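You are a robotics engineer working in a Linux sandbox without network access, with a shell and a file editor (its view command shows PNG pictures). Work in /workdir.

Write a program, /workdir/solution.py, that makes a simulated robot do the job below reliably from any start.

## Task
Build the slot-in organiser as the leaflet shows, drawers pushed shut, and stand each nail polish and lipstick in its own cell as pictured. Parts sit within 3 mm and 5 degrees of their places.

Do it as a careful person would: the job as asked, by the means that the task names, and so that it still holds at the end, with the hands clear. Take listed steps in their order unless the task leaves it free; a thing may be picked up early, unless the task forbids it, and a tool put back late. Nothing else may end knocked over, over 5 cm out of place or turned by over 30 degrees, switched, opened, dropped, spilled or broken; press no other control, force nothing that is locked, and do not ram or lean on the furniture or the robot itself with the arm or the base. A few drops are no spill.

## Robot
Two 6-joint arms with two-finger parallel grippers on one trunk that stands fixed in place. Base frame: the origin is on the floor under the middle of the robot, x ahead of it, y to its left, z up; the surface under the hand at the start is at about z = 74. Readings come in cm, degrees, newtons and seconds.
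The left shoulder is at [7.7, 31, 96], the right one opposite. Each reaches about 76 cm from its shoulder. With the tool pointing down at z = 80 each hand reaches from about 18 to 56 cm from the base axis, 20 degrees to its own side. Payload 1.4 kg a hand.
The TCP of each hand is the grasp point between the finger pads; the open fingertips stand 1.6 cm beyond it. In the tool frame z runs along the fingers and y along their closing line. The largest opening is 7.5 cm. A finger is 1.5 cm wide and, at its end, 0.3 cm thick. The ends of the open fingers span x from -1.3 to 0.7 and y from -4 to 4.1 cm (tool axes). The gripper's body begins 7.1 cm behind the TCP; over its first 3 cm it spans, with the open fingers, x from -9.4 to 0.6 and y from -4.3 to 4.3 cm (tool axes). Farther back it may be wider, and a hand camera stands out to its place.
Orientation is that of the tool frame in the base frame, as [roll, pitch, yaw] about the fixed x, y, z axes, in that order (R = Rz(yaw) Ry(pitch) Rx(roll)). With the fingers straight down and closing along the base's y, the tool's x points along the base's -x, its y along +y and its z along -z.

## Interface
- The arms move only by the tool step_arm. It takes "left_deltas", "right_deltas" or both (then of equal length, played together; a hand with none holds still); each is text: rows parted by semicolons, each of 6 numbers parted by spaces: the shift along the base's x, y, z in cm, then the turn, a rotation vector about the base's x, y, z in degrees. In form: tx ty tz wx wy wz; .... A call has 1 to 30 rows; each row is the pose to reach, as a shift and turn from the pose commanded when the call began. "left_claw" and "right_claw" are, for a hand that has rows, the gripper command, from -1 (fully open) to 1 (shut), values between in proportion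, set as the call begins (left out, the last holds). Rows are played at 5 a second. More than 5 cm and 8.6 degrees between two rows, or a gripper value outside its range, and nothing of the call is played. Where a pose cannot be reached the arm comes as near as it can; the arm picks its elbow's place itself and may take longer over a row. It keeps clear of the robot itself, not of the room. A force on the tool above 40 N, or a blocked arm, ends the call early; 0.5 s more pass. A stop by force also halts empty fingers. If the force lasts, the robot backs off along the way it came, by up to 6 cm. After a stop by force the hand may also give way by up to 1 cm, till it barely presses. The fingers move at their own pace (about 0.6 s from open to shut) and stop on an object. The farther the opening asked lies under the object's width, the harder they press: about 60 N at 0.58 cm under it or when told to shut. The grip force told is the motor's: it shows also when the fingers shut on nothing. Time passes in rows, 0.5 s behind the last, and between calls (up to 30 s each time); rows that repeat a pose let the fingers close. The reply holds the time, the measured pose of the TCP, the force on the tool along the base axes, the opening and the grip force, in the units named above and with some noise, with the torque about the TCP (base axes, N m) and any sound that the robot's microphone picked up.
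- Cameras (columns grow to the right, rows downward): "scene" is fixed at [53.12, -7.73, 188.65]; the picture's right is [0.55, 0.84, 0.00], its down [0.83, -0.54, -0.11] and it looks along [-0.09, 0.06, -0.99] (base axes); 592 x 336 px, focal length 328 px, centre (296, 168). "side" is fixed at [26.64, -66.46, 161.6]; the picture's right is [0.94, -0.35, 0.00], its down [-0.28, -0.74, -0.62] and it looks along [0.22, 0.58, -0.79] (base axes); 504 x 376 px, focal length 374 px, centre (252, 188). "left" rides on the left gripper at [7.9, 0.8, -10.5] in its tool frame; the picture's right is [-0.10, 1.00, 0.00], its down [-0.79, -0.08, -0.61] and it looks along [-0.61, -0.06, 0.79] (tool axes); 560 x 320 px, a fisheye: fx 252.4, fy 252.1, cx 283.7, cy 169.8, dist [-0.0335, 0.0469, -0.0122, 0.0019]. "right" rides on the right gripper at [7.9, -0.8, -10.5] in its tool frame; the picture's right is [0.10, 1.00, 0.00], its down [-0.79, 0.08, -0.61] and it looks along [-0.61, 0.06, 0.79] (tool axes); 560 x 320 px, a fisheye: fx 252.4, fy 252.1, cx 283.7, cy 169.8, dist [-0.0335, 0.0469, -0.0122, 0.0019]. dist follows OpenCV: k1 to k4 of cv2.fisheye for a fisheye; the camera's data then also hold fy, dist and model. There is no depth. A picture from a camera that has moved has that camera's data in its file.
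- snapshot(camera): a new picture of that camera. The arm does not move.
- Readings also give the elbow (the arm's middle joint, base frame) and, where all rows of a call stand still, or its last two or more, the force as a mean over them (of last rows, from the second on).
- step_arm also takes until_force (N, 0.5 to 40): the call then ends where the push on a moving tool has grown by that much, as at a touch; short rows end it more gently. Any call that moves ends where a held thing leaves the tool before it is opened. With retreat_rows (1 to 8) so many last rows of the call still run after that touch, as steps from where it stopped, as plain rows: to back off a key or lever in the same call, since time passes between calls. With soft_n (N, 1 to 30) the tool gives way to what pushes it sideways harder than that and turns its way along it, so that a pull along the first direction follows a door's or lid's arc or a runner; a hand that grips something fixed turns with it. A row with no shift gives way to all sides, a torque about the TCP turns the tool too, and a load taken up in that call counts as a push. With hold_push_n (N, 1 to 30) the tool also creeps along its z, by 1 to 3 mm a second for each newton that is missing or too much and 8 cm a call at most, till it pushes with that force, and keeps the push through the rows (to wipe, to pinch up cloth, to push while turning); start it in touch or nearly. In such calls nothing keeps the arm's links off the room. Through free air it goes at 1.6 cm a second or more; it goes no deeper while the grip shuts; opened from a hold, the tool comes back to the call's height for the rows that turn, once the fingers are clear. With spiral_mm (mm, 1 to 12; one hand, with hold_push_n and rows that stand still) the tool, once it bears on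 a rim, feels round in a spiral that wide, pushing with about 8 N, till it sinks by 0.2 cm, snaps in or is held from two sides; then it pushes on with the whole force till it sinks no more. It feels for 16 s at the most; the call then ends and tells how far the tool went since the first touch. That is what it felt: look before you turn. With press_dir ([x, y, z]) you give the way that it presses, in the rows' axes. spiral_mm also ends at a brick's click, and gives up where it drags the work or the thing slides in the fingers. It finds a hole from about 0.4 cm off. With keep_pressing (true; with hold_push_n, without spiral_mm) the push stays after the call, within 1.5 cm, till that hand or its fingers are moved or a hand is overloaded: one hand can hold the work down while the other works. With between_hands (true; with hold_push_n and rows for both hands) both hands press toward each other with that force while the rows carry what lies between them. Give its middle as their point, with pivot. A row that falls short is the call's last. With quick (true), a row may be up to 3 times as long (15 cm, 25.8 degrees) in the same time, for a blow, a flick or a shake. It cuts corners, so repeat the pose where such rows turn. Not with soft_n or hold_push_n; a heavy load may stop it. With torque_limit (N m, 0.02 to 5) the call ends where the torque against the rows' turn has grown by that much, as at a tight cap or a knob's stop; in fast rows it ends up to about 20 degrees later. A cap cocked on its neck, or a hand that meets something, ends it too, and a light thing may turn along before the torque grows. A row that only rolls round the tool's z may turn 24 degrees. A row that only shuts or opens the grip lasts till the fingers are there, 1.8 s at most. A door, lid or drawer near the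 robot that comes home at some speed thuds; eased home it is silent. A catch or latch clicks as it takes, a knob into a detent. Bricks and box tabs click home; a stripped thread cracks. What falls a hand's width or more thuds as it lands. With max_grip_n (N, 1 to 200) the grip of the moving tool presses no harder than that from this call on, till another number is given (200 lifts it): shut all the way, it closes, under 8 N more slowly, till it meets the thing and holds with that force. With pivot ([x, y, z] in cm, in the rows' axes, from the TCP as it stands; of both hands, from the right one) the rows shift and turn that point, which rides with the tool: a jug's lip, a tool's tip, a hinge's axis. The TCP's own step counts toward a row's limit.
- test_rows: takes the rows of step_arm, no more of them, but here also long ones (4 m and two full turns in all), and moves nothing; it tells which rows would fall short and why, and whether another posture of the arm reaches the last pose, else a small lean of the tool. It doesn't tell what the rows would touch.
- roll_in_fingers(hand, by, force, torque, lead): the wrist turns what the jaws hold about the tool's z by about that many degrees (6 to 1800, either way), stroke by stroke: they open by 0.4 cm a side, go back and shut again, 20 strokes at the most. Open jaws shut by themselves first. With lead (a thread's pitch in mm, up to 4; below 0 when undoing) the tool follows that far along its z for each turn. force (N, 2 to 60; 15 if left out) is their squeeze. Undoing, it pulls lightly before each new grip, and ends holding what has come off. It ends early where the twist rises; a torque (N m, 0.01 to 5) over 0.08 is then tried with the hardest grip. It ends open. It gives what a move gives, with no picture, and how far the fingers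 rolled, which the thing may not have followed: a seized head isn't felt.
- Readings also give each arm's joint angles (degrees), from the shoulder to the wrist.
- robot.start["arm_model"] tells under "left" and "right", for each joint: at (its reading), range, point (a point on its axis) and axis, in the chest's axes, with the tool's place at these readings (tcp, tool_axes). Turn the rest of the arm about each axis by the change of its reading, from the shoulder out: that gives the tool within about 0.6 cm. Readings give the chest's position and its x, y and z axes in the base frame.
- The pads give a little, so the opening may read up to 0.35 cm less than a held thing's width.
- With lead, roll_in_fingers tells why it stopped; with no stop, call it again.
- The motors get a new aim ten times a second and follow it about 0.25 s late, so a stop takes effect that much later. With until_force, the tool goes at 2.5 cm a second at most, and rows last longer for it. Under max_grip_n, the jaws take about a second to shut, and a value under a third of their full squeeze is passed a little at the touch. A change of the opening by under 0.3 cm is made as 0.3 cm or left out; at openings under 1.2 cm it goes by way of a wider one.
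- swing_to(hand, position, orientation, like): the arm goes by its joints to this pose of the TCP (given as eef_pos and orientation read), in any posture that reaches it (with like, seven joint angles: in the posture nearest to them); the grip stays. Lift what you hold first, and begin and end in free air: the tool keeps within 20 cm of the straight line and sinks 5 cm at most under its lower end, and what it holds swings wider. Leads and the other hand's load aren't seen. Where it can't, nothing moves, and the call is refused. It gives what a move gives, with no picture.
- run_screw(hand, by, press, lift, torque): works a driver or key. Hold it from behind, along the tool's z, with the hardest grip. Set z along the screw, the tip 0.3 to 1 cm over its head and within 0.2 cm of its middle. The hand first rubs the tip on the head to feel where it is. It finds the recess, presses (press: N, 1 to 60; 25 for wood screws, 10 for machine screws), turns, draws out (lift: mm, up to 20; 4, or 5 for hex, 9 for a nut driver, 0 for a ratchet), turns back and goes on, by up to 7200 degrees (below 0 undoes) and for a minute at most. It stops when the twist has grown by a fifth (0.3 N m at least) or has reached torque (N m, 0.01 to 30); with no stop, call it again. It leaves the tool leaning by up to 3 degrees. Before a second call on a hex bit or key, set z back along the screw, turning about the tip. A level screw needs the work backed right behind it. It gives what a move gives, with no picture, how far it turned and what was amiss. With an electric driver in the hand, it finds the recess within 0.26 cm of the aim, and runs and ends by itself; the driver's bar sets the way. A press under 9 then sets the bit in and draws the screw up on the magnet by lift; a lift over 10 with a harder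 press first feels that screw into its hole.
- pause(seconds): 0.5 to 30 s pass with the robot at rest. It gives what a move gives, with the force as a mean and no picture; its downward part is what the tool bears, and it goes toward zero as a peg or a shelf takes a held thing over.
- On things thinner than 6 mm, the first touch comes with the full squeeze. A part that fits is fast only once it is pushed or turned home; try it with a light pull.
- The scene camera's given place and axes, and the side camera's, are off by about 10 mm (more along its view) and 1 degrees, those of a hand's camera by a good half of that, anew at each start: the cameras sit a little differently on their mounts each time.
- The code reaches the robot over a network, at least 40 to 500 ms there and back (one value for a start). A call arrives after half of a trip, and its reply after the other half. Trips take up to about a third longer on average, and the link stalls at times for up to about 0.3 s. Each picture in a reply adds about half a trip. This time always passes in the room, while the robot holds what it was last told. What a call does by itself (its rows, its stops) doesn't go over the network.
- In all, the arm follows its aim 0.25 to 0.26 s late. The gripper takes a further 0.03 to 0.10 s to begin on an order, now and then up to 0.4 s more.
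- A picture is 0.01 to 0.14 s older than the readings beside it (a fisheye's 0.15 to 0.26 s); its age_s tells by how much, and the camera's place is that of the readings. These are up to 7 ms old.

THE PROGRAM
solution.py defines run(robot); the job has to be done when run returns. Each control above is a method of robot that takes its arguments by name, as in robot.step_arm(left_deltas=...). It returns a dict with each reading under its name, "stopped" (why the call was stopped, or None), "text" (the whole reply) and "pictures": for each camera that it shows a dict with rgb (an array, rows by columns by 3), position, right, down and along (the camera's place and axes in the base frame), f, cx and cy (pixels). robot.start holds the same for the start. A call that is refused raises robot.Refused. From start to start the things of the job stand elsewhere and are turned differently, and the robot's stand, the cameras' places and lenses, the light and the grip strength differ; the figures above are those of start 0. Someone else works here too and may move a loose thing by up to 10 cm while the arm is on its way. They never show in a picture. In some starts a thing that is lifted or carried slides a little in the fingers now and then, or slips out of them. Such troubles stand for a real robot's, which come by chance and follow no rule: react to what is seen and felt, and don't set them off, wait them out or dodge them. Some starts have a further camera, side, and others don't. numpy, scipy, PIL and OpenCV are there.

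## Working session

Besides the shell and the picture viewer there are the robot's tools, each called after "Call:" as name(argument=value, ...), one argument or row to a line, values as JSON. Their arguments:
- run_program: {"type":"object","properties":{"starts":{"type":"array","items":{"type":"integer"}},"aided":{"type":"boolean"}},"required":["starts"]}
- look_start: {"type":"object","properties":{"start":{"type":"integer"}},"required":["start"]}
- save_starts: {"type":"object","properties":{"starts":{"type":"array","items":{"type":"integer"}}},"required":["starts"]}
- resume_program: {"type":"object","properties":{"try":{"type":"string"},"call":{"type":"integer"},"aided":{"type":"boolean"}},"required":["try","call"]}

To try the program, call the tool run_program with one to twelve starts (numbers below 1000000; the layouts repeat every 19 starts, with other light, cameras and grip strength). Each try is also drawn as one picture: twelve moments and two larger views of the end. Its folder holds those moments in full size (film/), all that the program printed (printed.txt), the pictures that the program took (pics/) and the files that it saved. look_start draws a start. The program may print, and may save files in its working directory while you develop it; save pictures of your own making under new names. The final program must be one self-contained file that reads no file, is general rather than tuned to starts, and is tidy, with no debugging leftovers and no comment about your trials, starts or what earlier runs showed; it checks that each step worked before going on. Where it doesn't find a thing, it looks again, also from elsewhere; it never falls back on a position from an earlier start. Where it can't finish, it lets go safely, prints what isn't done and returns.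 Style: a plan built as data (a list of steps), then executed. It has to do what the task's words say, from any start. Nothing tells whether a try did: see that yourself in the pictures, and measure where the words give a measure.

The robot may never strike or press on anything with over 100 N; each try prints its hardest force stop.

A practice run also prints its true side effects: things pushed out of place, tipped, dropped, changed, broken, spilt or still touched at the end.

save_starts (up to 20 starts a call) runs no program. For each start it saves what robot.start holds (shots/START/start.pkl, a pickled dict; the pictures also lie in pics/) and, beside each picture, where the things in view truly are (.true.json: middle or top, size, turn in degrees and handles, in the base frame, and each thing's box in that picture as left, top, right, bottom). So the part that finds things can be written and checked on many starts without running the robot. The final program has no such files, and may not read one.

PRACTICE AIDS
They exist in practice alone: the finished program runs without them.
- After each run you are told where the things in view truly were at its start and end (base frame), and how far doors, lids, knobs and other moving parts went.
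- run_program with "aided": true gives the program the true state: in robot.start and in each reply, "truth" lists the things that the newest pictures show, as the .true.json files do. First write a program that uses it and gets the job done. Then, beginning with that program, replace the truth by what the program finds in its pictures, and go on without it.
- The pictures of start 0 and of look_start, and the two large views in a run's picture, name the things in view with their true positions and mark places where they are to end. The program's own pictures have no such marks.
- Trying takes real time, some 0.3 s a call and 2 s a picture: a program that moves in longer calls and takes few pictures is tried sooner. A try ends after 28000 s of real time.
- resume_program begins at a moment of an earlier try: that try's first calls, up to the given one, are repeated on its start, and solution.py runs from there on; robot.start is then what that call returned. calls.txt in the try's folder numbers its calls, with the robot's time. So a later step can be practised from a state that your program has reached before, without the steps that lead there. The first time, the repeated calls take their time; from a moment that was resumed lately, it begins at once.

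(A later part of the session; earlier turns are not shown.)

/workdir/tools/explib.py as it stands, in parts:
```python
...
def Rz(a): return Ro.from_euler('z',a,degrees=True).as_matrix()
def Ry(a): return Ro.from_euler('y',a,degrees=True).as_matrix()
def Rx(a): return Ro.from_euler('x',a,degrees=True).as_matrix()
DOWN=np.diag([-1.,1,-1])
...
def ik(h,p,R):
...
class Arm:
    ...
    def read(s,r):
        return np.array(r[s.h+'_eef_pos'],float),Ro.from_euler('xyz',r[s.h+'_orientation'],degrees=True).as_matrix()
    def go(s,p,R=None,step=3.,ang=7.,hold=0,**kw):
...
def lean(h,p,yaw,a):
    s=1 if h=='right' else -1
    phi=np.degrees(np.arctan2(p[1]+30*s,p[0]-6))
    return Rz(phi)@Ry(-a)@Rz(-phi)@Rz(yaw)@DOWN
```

View /workdir/v/a.png

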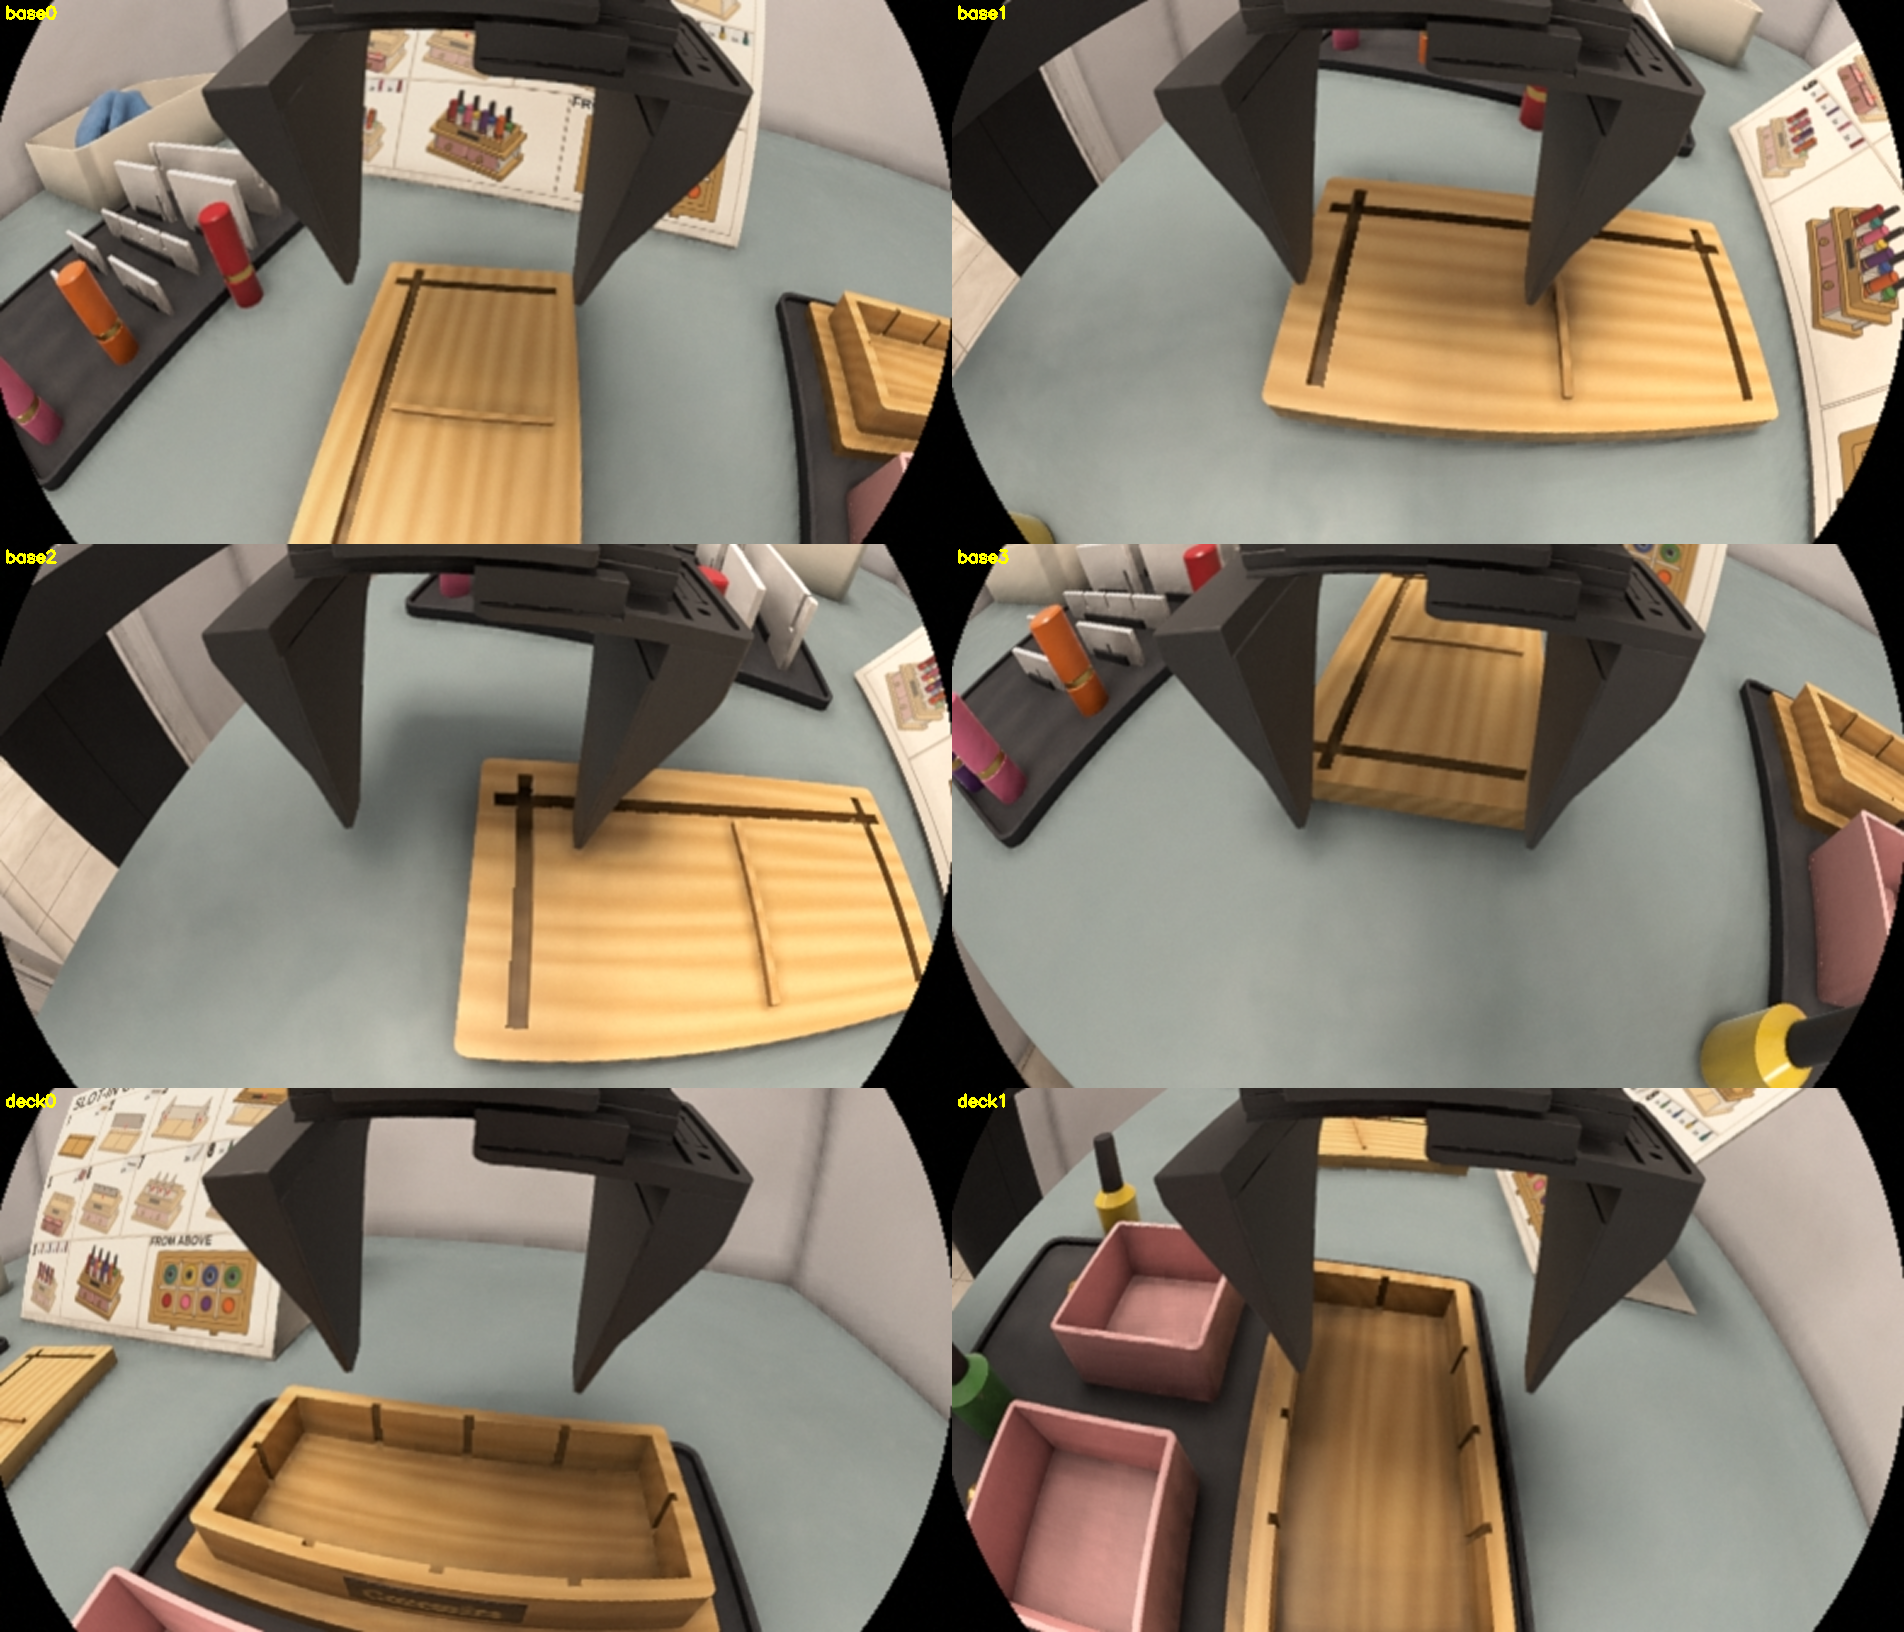

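View /workdir/v/b.png

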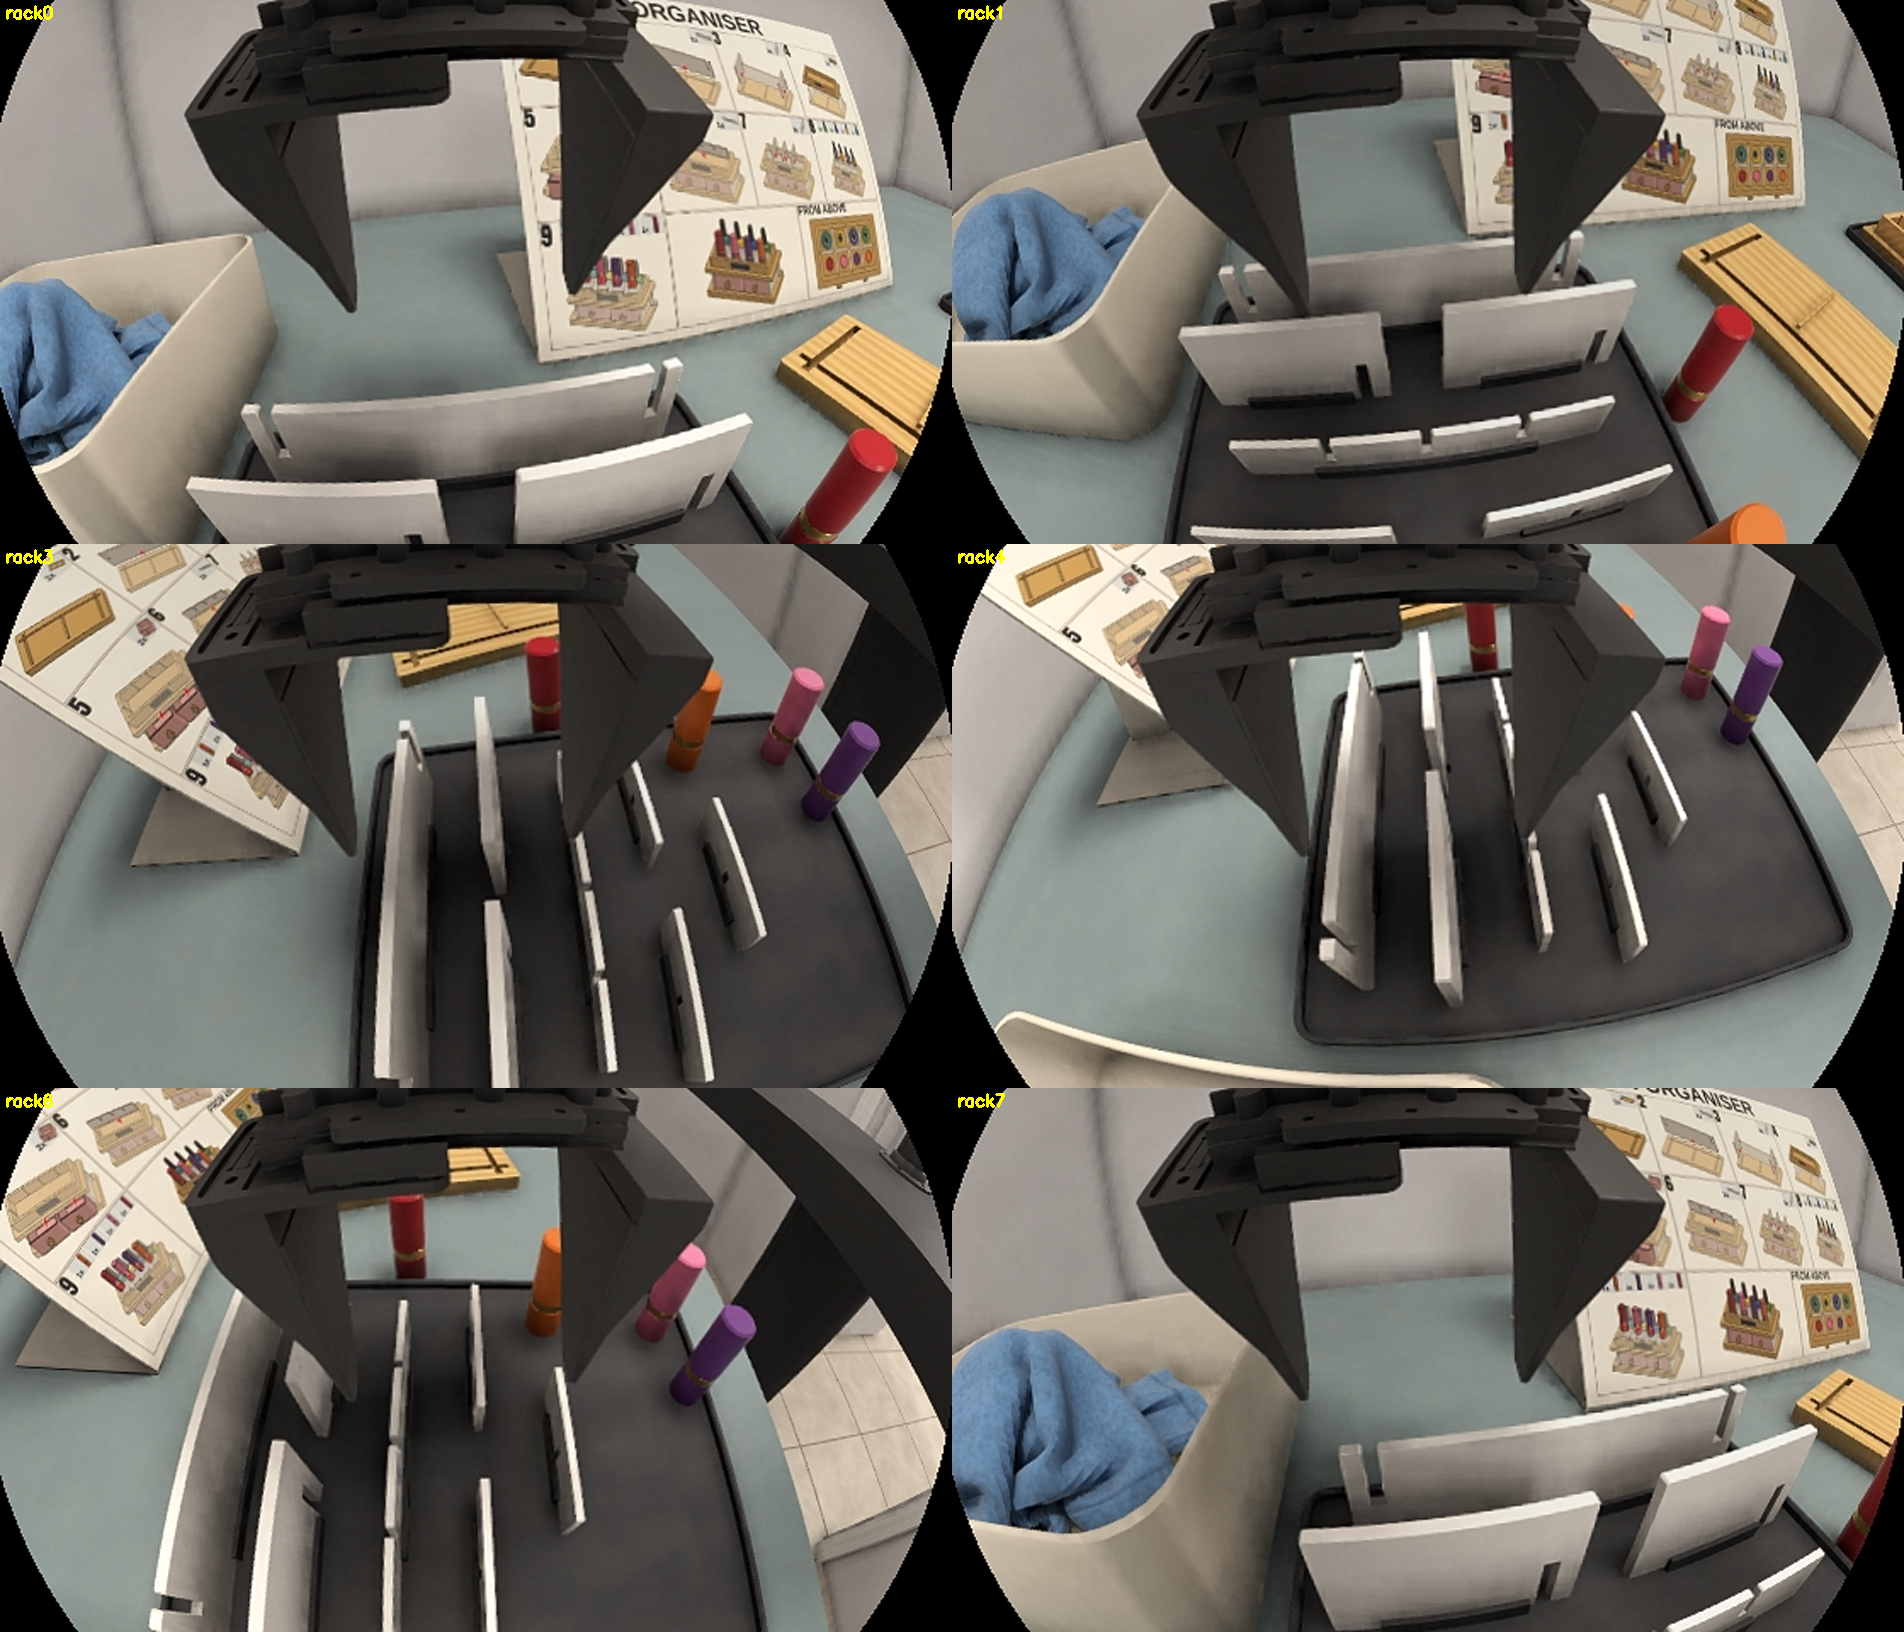

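```bash
cd /workdir; cat > tools/crop.py <<'E'
import sys,cv2,numpy as np
# crop.py out file x0 y0 x1 y1 scale   (coords in the raw picture), draws ticks
out,f=sys.argv[1:3]; x0,y0,x1,y1=map(int,sys.argv[3:7]); sc=int(sys.argv[7])
im=cv2.imread(f)[y0:y1,x0:x1]
im=cv2.resize(im,None,fx=sc,fy=sc,interpolation=cv2.INTER_CUBIC)
for x in range((x0+19)//20*20,x1,20):
    u=int((x-x0+.5)*sc); cv2.line(im,(u,0),(u,8),(0,255,255),1); cv2.putText(im,str(x),(u-12,20),0,.4,(0,255,255),1)
for y in range((y0+19)//20*20,y1,20):
    u=int((y-y0+.5)*sc); cv2.line(im,(0,u),(8,u),(0,255,255),1); cv2.putText(im,str(y),(10,u+4),0,.4,(0,255,255),1)
cv2.imwrite(out,im)
E
python3 tools/crop.py v/a.png runs/004_start0/base1.png 65 50 385 225 5; python3 tools/crop.py v/b.png runs/004_start0/deck0.png 125 0 465 155 5
```

```text
(no output)
```

View /workdir/v/a.png

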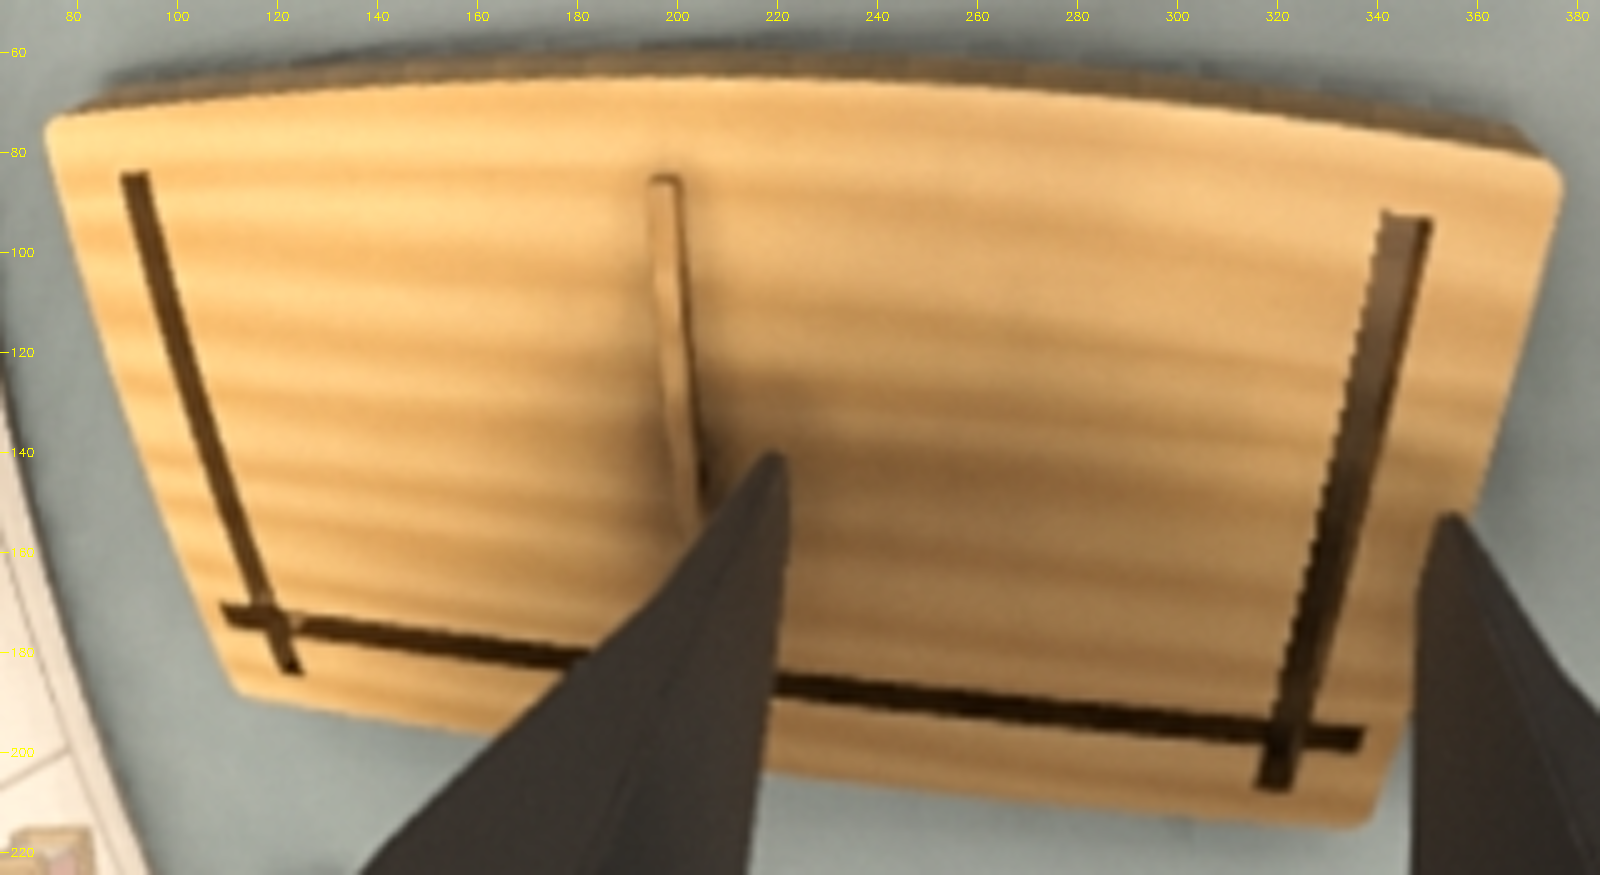

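View /workdir/v/b.png

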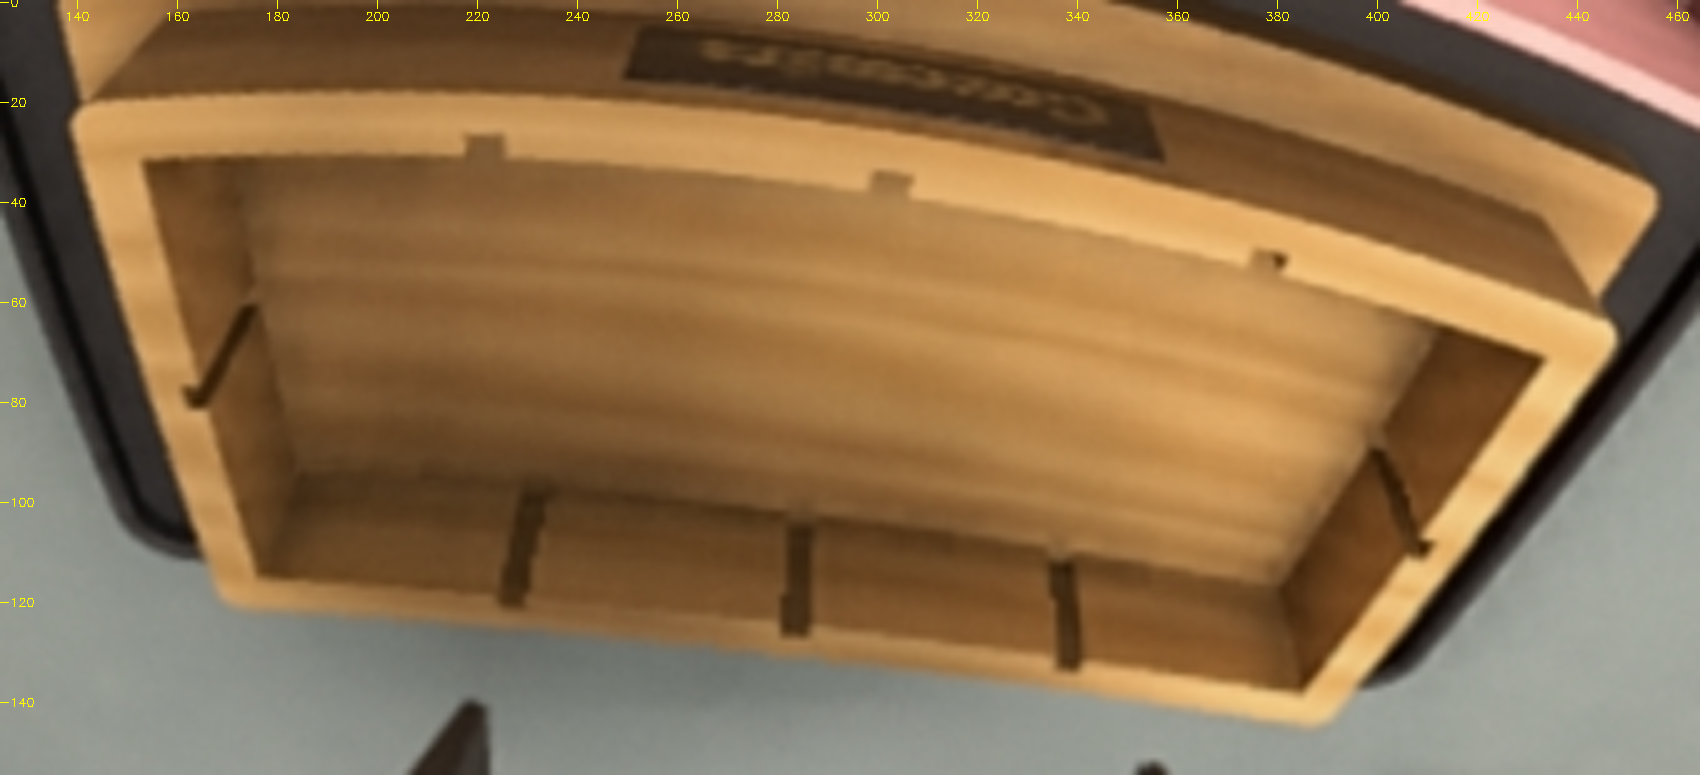

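```bash
mkdir -p /workdir/src; cd /workdir; cat > src/10_geom.py <<'E'
import itertools
import math

import cv2
import numpy as np
from scipy import ndimage
from scipy.spatial.transform import Rotation

# ----------------------------------------------------------------------------------------------
# Poses: 4 x 4 matrices, in centimetres and degrees
# ----------------------------------------------------------------------------------------------

RAD = math.pi / 180
UP = np.array([0.0, 0.0, 1.0])


def unit(v):
    v = np.asarray(v, float)
    return v / (np.linalg.norm(v, axis=-1, keepdims=True) + 1e-12)


def rot(vector):
    """The rotation matrix of a rotation vector in degrees."""
    v = np.asarray(vector, float) * RAD
    angle = math.sqrt(v @ v)
    if angle < 1e-12:
        return np.eye(3)
    x, y, z = v / angle
    k = np.array([[0, -z, y], [z, 0, -x], [-y, x, 0]])
    return np.eye(3) + math.sin(angle) * k + (1 - math.cos(angle)) * k @ k


def rotvec(R):
    return Rotation.from_matrix(R).as_rotvec(degrees=True)


def pose(p=(0, 0, 0), R=None):
    T = np.eye(4)
    T[:3, 3] = p
    if R is not None:
        T[:3, :3] = R
    return T


def shift(x=0.0, y=0.0, z=0.0):
    return pose((x, y, z))


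def turn(x=0.0, y=0.0, z=0.0):
    return pose(R=rot((x, y, z)))


def flat(x, y, z, yaw):
    return pose((x, y, z), rot((0, 0, yaw)))


def inv(T):
    return pose(-T[:3, :3].T @ T[:3, 3], T[:3, :3].T)


def apply(T, points):
    return np.asarray(points, float) @ T[:3, :3].T + T[:3, 3]


def step(six):
    return pose(six[:3], rot(six[3:]))


def offset(A, B):
    """Shift and turn that lead from A to B, in the axes of A."""
    D = inv(A) @ B
    return np.r_[D[:3, 3], rotvec(D[:3, :3])]


def blend(A, B, share):
    R = rot(share * rotvec(B[:3, :3] @ A[:3, :3].T)) @ A[:3, :3]
    return pose(A[:3, 3] + share * (B[:3, 3] - A[:3, 3]), R)


def apart(A, B):
    """Distance and angle between two poses."""
    d = offset(A, B)
    return np.linalg.norm(d[:3]), np.linalg.norm(d[3:])


def yaw_of(T):
    return math.degrees(math.atan2(T[1, 0], T[0, 0]))


def tilt_of(T):
    return math.degrees(math.acos(min(1.0, max(-1.0, T[2, 2]))))


def wrap(angle):
    return (angle + 180.0) % 360.0 - 180.0


def skew(v):
    return np.array([[0, -v[2], v[1]], [v[2], 0, -v[0]], [-v[1], v[0], 0]])


def adjoint(T):
    """Carries a small step (cm, degrees) in the axes of T over to the outer axes."""
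    A = np.zeros((6, 6))
    A[:3, :3] = A[3:, 3:] = T[:3, :3]
    A[:3, 3:] = skew(T[:3, 3]) @ T[:3, :3] * RAD
    return A


E
cat > src/20_cam.py <<'E'
# ----------------------------------------------------------------------------------------------
# Pictures
# ----------------------------------------------------------------------------------------------


class Picture:
    """One picture with its lens and the camera's place as the robot gives it."""

    def __init__(self, data):
        axes = np.column_stack([data["right"], data["down"], data["along"]])
        self.T = pose(data["position"], Rotation.from_matrix(axes).as_matrix())
        self.f = np.array([data["f"], data.get("fy", data["f"])], float)
        self.centre = np.array([data["cx"], data["cy"]], float) - 0.5
        self.fisheye = data.get("model") == "fisheye"
        self.dist = np.array(data["dist"], float) if data.get("dist") is not None else None
        self.rgb = np.asarray(data["rgb"])[:, :, :3].astype(np.float32)
        self.size = np.array(self.rgb.shape[1::-1])

    def _bent(self, angle):
        a, k = angle * angle, self.dist
        return angle * (1 + a * (k[0] + a * (k[1] + a * (k[2] + a * k[3]))))

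    def project(self, P):
        """Pixels of points given in the camera's axes."""
        if self.fisheye:
            r = np.hypot(P[..., 0], P[..., 1]) + 1e-9
            scale = self._bent(np.minimum(np.arctan2(r, P[..., 2]), 1.6)) / r
        else:
            scale = 1 / np.maximum(P[..., 2], 1e-3)
        return P[..., :2] * scale[..., None] * self.f + self.centre

    def rays(self, pixels):
        """Unit directions of pixels, in the camera's axes."""
        m = (np.asarray(pixels, float) - self.centre) / self.f
        if not self.fisheye:
            return unit(np.concatenate([m, np.ones(m.shape[:-1] + (1,))], -1))
        r = np.linalg.norm(m, axis=-1, keepdims=True) + 1e-9
        angles = np.linspace(0, 1.6, 400)
        angle = np.interp(r, self._bent(angles), angles)
        return np.concatenate([m / r * np.sin(angle), np.cos(angle)], -1)

    def inside(self, pixels, border=3):
        ok = ((pixels > border) & (pixels < self.size - 1 - border)).all(-1)
        if self.fisheye:
            ok &= np.linalg.norm(pixels - self.centre, axis=-1) < 0.485 * self.size[0] - border
        return ok

    def colours(self, pixels, image=None):
        """The picture's values at pixels of any array shape."""
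        image = self.rgb if image is None else image
        spots = np.asarray(pixels, np.float32).reshape(-1, 2)
        count = len(spots)
        spots = np.pad(spots, ((0, 1024 - count % 1024), (0, 0))).reshape(-1, 1024, 2)
        values = cv2.remap(image, spots, None, cv2.INTER_LINEAR, borderMode=cv2.BORDER_REPLICATE)
        return values.reshape((-1,) + image.shape[2:])[:count].reshape(np.shape(pixels)[:-1] + image.shape[2:])


E
cat > tools/pnp.py <<'E'
import sys,pickle
for f in ('10_geom','20_cam'): exec(open(f'/workdir/src/{f}.py').read())
from scipy.optimize import least_squares
np.set_printoptions(precision=2,suppress=True,linewidth=170)
def pnp(pic,P,uv,T0):
    r=least_squares(lambda x:(pic.project(apply(inv(pic.T)@T0@step(x),P))-uv).ravel(),np.zeros(6))
    return T0@step(r.x),r.fun
def onplane(pic,T,uv,z,ax=2):
    C=inv(T)@pic.T; d=pic.rays(uv)@C[:3,:3].T; o=C[:3,3]
    return o+d*((z-o[ax])/d[:,ax])[:,None]
if __name__=='__main__':
    pic=Picture(pickle.load(open('runs/004_start0/base1.pkl','rb')))
    c=lambda a:np.array(a)/5+[65,50]-.5
    uv=c([[42,121],[1570,160],[1365,830],[238,694]])
    P=np.array([[10.7,-5.8,0],[-10.7,-5.8,0],[-10.7,5.8,0],[10.7,5.8,0]])
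    T,r=pnp(pic,P,uv,flat(57.4,-3,75.5,13)); print(T,r,offset(flat(57.4,-3,75.5,13),T))
    print(onplane(pic,T,c([[120,174],[148,172],[283,673],[305,676],[220,603],[228,624],[1365,727],[1358,752],[1383,210],[1434,218],[1255,789],[1291,793]]),0))
    print(onplane(pic,T,c([[650,183],[678,183]]),0.4))
    pic=Picture(pickle.load(open('runs/004_start0/deck0.pkl','rb')))
    c=lambda a:np.array(a)/5+[125,0]-.5
    uv=c([[143,160],[1546,359],[1305,691],[257,575]])
    P=np.array([[8.5,-3.85,0],[-8.5,-3.85,0],[-8.5,3.85,0],[8.5,3.85,0]])
    T,r=pnp(pic,P,uv,flat(60.5,-36.5,77.9,-90)); print(T,r,offset(flat(60.5,-36.5,77.9,-90),T))
    print(onplane(pic,T,c([[464,136],[505,134],[467,155],[873,172],[913,175],[1255,250],[1287,257],[182,387],[190,407],[1433,545],[1425,557],[497,605],[524,607],[780,636],[809,637],[1057,668],[1082,671],[65,105],[1625,325],[1325,730],[222,605]]),0))
    for z in (-2,-2.2,-2.4,-2.6): print(z,onplane(pic,T,c([[297,470],[1283,585],[1545,215],[1665,190]]),z))
E
python3 tools/pnp.py
```

```text
[[ 0.98 -0.19 -0.01 57.15]
 [ 0.19  0.98 -0.01 -2.43]
 [ 0.02  0.01  1.   76.2 ]
 [ 0.    0.    0.    1.  ]] [-0.23 -0.29 -0.53  0.33  0.77 -0.02  0.02 -0.08] [-0.11  0.61  0.7   0.28 -0.9  -2.23]
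[[  9.19  -4.8    0.  ]
 [  8.57  -4.8    0.  ]
 [  9.2    5.02   0.  ]
 [  8.65   5.01   0.  ]
 [ 10.12   3.45   0.  ]
 [ 10.13   3.95   0.  ]
 [-10.08   3.42   0.  ]
 [-10.09   3.98   0.  ]
 [ -8.61  -4.81   0.  ]
 [ -9.23  -4.81   0.  ]
 [ -8.6    5.01   0.  ]
 [ -9.2    5.04   0.  ]]
[[ 0.07 -4.57  0.4 ]
 [-0.3  -4.58  0.4 ]]
[[ -0.04   1.    -0.01  60.78]
 [ -1.    -0.04  -0.01 -36.31]
 [ -0.01   0.01   1.    78.56]
 [  0.     0.     0.     1.  ]] [-0.26 -0.21  0.3  -0.14 -0.65  0.12  0.61  0.23] [-0.19  0.28  0.66  0.8   0.31 -2.31]
[[ 4.62 -4.12  0.  ]
 [ 4.17 -4.17  0.  ]
 [ 4.59 -3.87  0.  ]
 [ 0.25 -4.13  0.  ]
 [-0.17 -4.17  0.  ]
 [-4.13 -4.13  0.  ]
 [-4.53 -4.15  0.  ]
 [ 8.81 -0.19 -0.  ]
 [ 8.78  0.19  0.  ]
 [-8.81 -0.12  0.  ]
 [-8.82  0.16  0.  ]
 [ 4.64  4.16  0.  ]
 [ 4.21  4.15  0.  ]
 [ 0.23  4.26  0.  ]
 [-0.22  4.2   0.  ]
 [-4.21  4.2   0.  ]
 [-4.63  4.19  0.  ]
 [ 9.32 -4.65  0.  ]
 [-9.23 -4.73  0.  ]
 [-9.48  4.82  0.  ]
 [ 9.38  4.67  0.  ]]
-2 [[  8.38   3.49  -2.  ]
 [ -8.36   3.48  -2.  ]
 [ -8.73  -4.86  -2.  ]
 [-10.22  -5.93  -2.  ]]
-2.2 [[  8.48   3.7   -2.2 ]
 [ -8.5    3.7   -2.2 ]
 [ -8.88  -4.76  -2.2 ]
 [-10.39  -5.85  -2.2 ]]
-2.4 [[  8.58   3.91  -2.4 ]
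 [ -8.64   3.91  -2.4 ]
 [ -9.03  -4.67  -2.4 ]
 [-10.56  -5.77  -2.4 ]]
-2.6 [[  8.68   4.12  -2.6 ]
 [ -8.78   4.12  -2.6 ]
 [ -9.18  -4.58  -2.6 ]
 [-10.72  -5.7   -2.6 ]]
```

```bash
cd /workdir; cat > tools/devlog.py <<'E'


import pickle as _pickle, atexit as _atexit
class Logged:
    def __init__(self, robot):
        self._r = robot; self.start = robot.start; self.Refused = robot.Refused
        self._f = open('log.pkl', 'wb'); self.n = 0; self.last = robot.start
        self.put(('start', {}, robot.start))
    def put(self, x):
        _pickle.dump(x, self._f); self._f.flush()
    def __getattr__(self, name):
        f = getattr(self._r, name)
        def call(**kw):
            self.n += 1
            r = f(**kw)
            self.last = r
            q = dict(r)
            q['pictures'] = {c: {k: v for k, v in p.items() if k != 'rgb'} for c, p in r.get('pictures', {}).items()}
            self.put((name, kw, q))
            return r
        return call
E
cat tools/explib.py tools/devlog.py > solution.py; cat >> solution.py <<'E'
def fk(h,q):
    s=1 if h=='right' else -1
    phi=s*q[0]; th=q[1]+q[2]+q[3]-180
    R=Rz(phi)@Ry(th)@Rx(s*(90-q[4]))@Rz(-s*q[5])@DOWN
    W=np.array([6,-30*s,96])+Rz(phi)@(np.array([2,0,0])+Ry(q[1])@[0,0,26.4]+Ry(q[1]+q[2]-90)@[24.5,0,6]+Ry(th)@[0,0,-7.4])
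    return W+16.63*R[:,2]+4.4*R[:,0],R
def run(robot):
    robot=Logged(robot)
    L=Arm(robot,'left'); R=Arm(robot,'right')
    def tr(r): print([ (t['centre'],t['yaw']) for t in r['truth'] if 'base' in t['name']])
    R.go([45,-12,100],Ry(-50)@DOWN); L.go([45,25,100],Ry(-50)@DOWN)
    for c in (-1,-.5,0,.5,.84,1,-1):
        for A in (L,R):
            A.go(A.p,hold=5,claw=c); robot.snapshot(camera=A.h)
    R.go([48,-8,90],lean('right',[48,-8,90],60,15)); tr(R.last)
    rng=np.random.default_rng(0)
    for A,p,yaw,ln in ((R,[50,-4,81],100,8),(L,[50,-2,81],-70,12)):
        if A is L:
            R.go([45,-20,92],lean('right',[45,-20,92],60,15)); L.go([48,5,92],lean('left',[48,5,92],-60,20))
        A.go(p,lean(A.h,p,yaw,ln),hold=2); tr(A.last); tr(robot.snapshot(camera=A.h))
        q0=ik(A.h,A.p,A.R); d=np.zeros(6); v=np.ones(6)
        amp=np.array([1.5,1.5,1.5,2.5,2.5,2.5])
        for i in range(60 if A is R else 36):
            v=np.where(rng.random(6)<.15,-v,v); v=np.where(d>amp*.8,-1,np.where(d<-amp*.8,1,v))
            d=d+v*amp*rng.uniform(0.02,.3,6)
            A.go(*fk(A.h,q0+d))
            if i%10==9: robot.pause(seconds=1.0)
            if i%2==1: robot.snapshot(camera=A.h)
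    # the hands look at each other
    L.go([45,12,95],lean('left',[45,12,95],-90,10))
    for yaw in (0,45,90):
        R.go([45,-3,95],lean('right',[45,-3,95],yaw,15)); robot.snapshot(camera='left')
    L.go([45,16,97],Rx(-35)@lean('left',[45,12,95],-90,10))
    for yaw in (90,45,0):
        R.go([45,-3,95],lean('right',[45,-3,95],yaw,15)); robot.snapshot(camera='left')
E
```

```text
(no output)
```

Call:
run_program(
  starts=[0],
  aided=true,
)

```text
start 0: the program ran to its end; ended at 150 s after 203 calls; force stops 0; side effects: none; picture: runs/005_start0/film.png
truly, at the start (base frame, cm): organiser base middle [51.7, -5.2, 75.0], turned 14.0 degrees; back panel middle [63.7, 26.5, 77.5], turned -90.0 degrees; side panel middle [59.3, 32.8, 77.5], turned -90.0 degrees; side panel middle [59.3, 20.2, 77.5], turned -90.0 degrees; small drawer middle [47.7, -30.5, 76.7], turned -90.0 degrees; small drawer middle [47.7, -42.5, 76.7], turned -90.0 degrees; top deck middle [60.5, -36.5, 76.2], turned -90.0 degrees; long divider middle [54.9, 26.5, 76.0], turned -90.0 degrees; short divider middle [50.7, 32.5, 76.0], turned -90.0 degrees; short divider middle [50.7, 20.5, 76.0], turned -90.0 degrees; short divider middle [46.5, 26.5, 76.0], turned -90.0 degrees; teal nail polish middle [33.6, -36.9, 78.0], turned 130.0 degrees; yellow nail polish middle [41.2, -21.6, 78.0], turned -24.0 degrees; blue nail polish middle [33.9, -42.9, 78.0], turned -93.0 degrees; green nail polish middle [39.7, -37.6, 78.5], turned -81.0 degrees; red lipstick middle [55.0, 12.0, 77.7], turned 39.0 degrees
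truly, at the end (base frame, cm): organiser base middle [51.7, -5.2, 75.0], turned 14.0 degrees; back panel middle [63.7, 26.5, 77.5], turned -90.0 degrees; side panel middle [59.3, 32.8, 77.5], turned -90.0 degrees; side panel middle [59.3, 20.2, 77.5], turned -90.0 degrees; small drawer middle [47.7, -30.5, 76.7], turned -90.0 degrees; small drawer middle [47.7, -42.5, 76.7], turned -90.0 degrees; top deck middle [60.5, -36.5, 76.2], turned -90.0 degrees; long divider middle [54.9, 26.5, 76.0], turned -90.0 degrees; short divider middle [50.7, 32.5, 76.0], turned -90.0 degrees; short divider middle [50.7, 20.5, 76.0], turned -90.0 degrees; short divider middle [46.5, 26.5, 76.0], turned -90.0 degrees; teal nail polish middle [33.6, -36.9, 78.0], turned 130.0 degrees; yellow nail polish middle [41.2, -21.6, 78.0], turned -24.0 degrees; blue nail polish middle [33.9, -42.9, 78.0], turned -93.0 degrees; green nail polish middle [39.7, -37.6, 78.5], turned -81.0 degrees; red lipstick middle [55.0, 12.0, 77.7], turned 39.0 degrees
 7.49 None
left t 126.0 cmd [48.79  5.16 91.4 ] err [0.04 0.08 0.21] [ 0.16 -0.4   0.15] F [-1.0, 1.1, 0.1] w 7.49 None
left t 126.8 cmd [48.72  4.94 91.23] err [0.22 0.03 0.32] [-0.14 -0.5  -0.22] F [0.4, 0.2, -0.3] w 7.49 None
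left t 127.6 cmd [48.43  4.69 91.  ] err [0.18 0.18 0.15] [-0.03 -0.25  0.03] F [-0.2, 0.4, -0.4] w 7.49 None
left t 128.4 cmd [48.05  4.76 90.69] err [0.24 0.02 0.25] [-0.32 -0.62 -0.11] F [3.2, -1.7, 0.7] w 7.49 None
left t 129.2 cmd [47.66  4.37 90.69] err [0.1  0.15 0.12] [-0.02 -0.31  0.08] F [3.0, -1.3, 1.3] w 7.49 None
left t 130.0 cmd [47.3   4.19 90.7 ] err [0.25 0.08 0.14] [ 0.05 -0.43  0.44] F [3.6, -2.0, 0.9] w 7.49 None
left t 132.5 cmd [46.86  4.27 90.23] err [0.17 0.03 0.12] [-0.17 -0.24  0.36] F [-3.9, 1.6, -0.7] w 7.49 None
left t 133.3 cmd [46.98  3.99 90.49] err [-0.    0.12 -0.08] [0.26 0.22 0.43] F [-1.0, 0.3, 0.1] w 7.49 None
left t 134.1 cmd [46.9   3.71 90.49] err [ 0.06  0.08 -0.06] [0.17 0.31 0.21] F [-0.5, 1.2, -0.5] w 7.49 None
left t 134.9 cmd [47.38  3.76 90.99] err [-0.09  0.07 -0.49] [ 0.37  0.64 -0.06] F [-1.2, 0.1, -0.6] w 7.49 None
left t 135.7 cmd [47.77  4.09 91.19] err [-0.13 -0.07 -0.31] [ 0.15  0.39 -0.36] F [4.0, -3.5, 1.0] w 7.49 None
left t 136.5 cmd [47.88  3.82 91.05] err [-0.16 -0.06  0.04] [-0.15  0.58 -0.28] F [-4.6, 3.3, -1.2] w 7.49 None
left t 138.1 cmd [45. 12. 95.] err [ 0.08 -0.25 -0.26] [-0.03  0.2  -0.08] F [3.6, -1.0, 0.4] w 7.49 None
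right t 140.5 cmd [45. -3. 95.] err [ 0.02 -0.14  0.01] [ 0.02 -0.51  0.34] F [-5.0, -2.9, -2.6] w 7.49 None
right t 141.9 cmd [45. -3. 95.] err [ 0.71 -0.68  0.16] [  5.5    2.86 -25.79] F [0.8, -2.2, -1.0] w 7.49 None
    ['right hand out of reach, approached as far as the arm can: row 4 (row 4: the arm would meet the other arm; short by 0.0 cm and 5.0 degrees)']
right t 142.8 cmd [45. -3. 95.] err [ 0.71 -0.67  0.15] [ 15.5    9.44 -69.17] F [0.2, -1.7, -0.4] w 7.49 None
    ['right hand out of reach, approached as far as the arm can: row 1 (row 1: the arm would meet the other arm; short by 0.0 cm and 6.0 degrees)']
left t 144.4 cmd [45. 16. 97.] err [-0.03 -0.02 -0.26] [0.37 0.5  0.32] F [-0.8, 0.3, -0.9] w 7.49 None
right t 145.2 cmd [45. -3. 95.] err [ 0.32 -0.12  0.15] [ 15.21   9.46 -67.63] F [0.4, 0.4, 0.2] w 7.49 None
right t 147.2 cmd [45. -3. 95.] err [-0.1  -0.04 -0.3 ] [ 14.29  10.21 -66.98] F [-2.9, -2.1, -1.3] w 7.49 None
right t 149.3 cmd [45. -3. 95.] err [-0.07  0.05 -0.25] [ 14.28  10.43 -66.94] F [1.6, 1.4, 0.4] w 7.49 None
```

```bash
cd /workdir; D=$(ls -d runs/* | tail -1); echo $D; sed -n '1,24p' $D/printed.txt | cut -c1-170; ls $D/pics | wc -l; tail -3 $D/calls.txt
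```

```text
runs/005_start0
right t 2.2 cmd [ 45. -12. 100.] err [ 0.11 -0.09  0.01] [-0.   0.1 -0. ] F [1.2, -0.1, 0.1] w 7.49 None
left t 4.7 cmd [ 45.  25. 100.] err [-0.03 -0.02  0.2 ] [-0.13 -0.1   0.05] F [2.4, -0.6, 0.3] w 7.49 None
left t 6.5 cmd [ 45.  25. 100.] err [-0.04 -0.02  0.17] [-0.19 -0.1  -0.03] F [-0.2, 0.5, 0.8] w 7.49 None
right t 8.3 cmd [ 45. -12. 100.] err [ 0.06  0.   -0.04] [-0.   0.2  0.1] F [0.4, 0.1, 1.1] w 7.49 None
left t 10.4 cmd [ 45.  25. 100.] err [-0.05 -0.02  0.08] [-0.19 -0.   -0.03] F [0.2, -0.1, -0.4] w 5.59 None
right t 12.5 cmd [ 45. -12. 100.] err [ 0.04 -0.02 -0.07] [-0.06  0.3   0.02] F [-0.6, -0.5, 0.6] w 5.59 None
left t 14.5 cmd [ 45.  25. 100.] err [-0.05 -0.02  0.05] [-0.19 -0.   -0.03] F [-0.6, 0.4, 0.4] w 3.8 None
right t 16.6 cmd [ 45. -12. 100.] err [ 0.04 -0.03 -0.06] [-0.06  0.3   0.02] F [0.1, -0.2, -0.4] w 3.8 None
left t 18.8 cmd [ 45.  25. 100.] err [-0.05 -0.03  0.05] [-0.19 -0.   -0.13] F [-0.9, 0.0, -0.2] w 1.9 None
right t 20.8 cmd [ 45. -12. 100.] err [ 0.05 -0.04 -0.05] [-0.06  0.3   0.02] F [-0.3, -0.4, -0.1] w 1.9 None
left t 22.9 cmd [ 45.  25. 100.] err [-0.05 -0.04  0.05] [-0.19 -0.   -0.13] F [-0.2, -0.5, 0.5] w 0.61 None
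right t 24.9 cmd [ 45. -12. 100.] err [ 0.05 -0.04 -0.04] [-0.06  0.3   0.02] F [-0.7, -0.3, 0.3] w 0.61 None
left t 27.0 cmd [ 45.  25. 100.] err [-0.05 -0.01  0.05] [-0.19 -0.   -0.03] F [-0.3, -0.1, -0.2] w 0.0 None
right t 29.0 cmd [ 45. -12. 100.] err [ 0.06 -0.03 -0.03] [-0.06  0.3  -0.08] F [-0.7, -0.7, 0.0] w 0.0 None
left t 31.3 cmd [ 45.  25. 100.] err [-0.05 -0.06  0.06] [-0.13 -0.    0.05] F [-0.2, 0.1, -0.3] w 7.49 None
right t 33.5 cmd [ 45. -12. 100.] err [ 0.04  0.01 -0.02] [-0.   0.2  0.1] F [0.5, -1.2, 0.2] w 7.49 None
right t 36.2 cmd [48. -8. 90.] err [ 0.13 -0.26 -0.06] [-0.01 -0.15 -0.54] F [-2.0, -1.4, -0.6] w 7.49 None
[([51.7, -5.2, 75.0], 14.0)]
right t 38.4 cmd [50. -4. 81.] err [-0.03  0.06  0.25] [ 0.31 -0.05 -0.29] F [-1.2, -0.2, 0.0] w 7.49 None
[([51.7, -5.2, 75.0], 14.0)]
[([51.7, -5.2, 75.0], 14.0)]
right t 39.2 cmd [50.24 -3.74 80.9 ] err [-0.03  0.03  0.23] [ 0.35  0.19 -0.06] F [2.7, 1.9, 0.2] w 7.49 None
right t 40.1 cmd [50.32 -3.67 81.13] err [-0.04 -0.14 -0.07] [ 0.04  0.38 -0.15] F [-3.9, -3.3, 0.3] w 7.49 None
right t 40.9 cmd [50.48 -3.34 81.39] err [-0.06  0.04 -0.06] [0.19 0.43 0.12] F [2.1, 1.3, 0.1] w 7.49 None
148
201 147.3 s snapshot
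202 149.3 s step_arm
203 149.3 s snapshot
```

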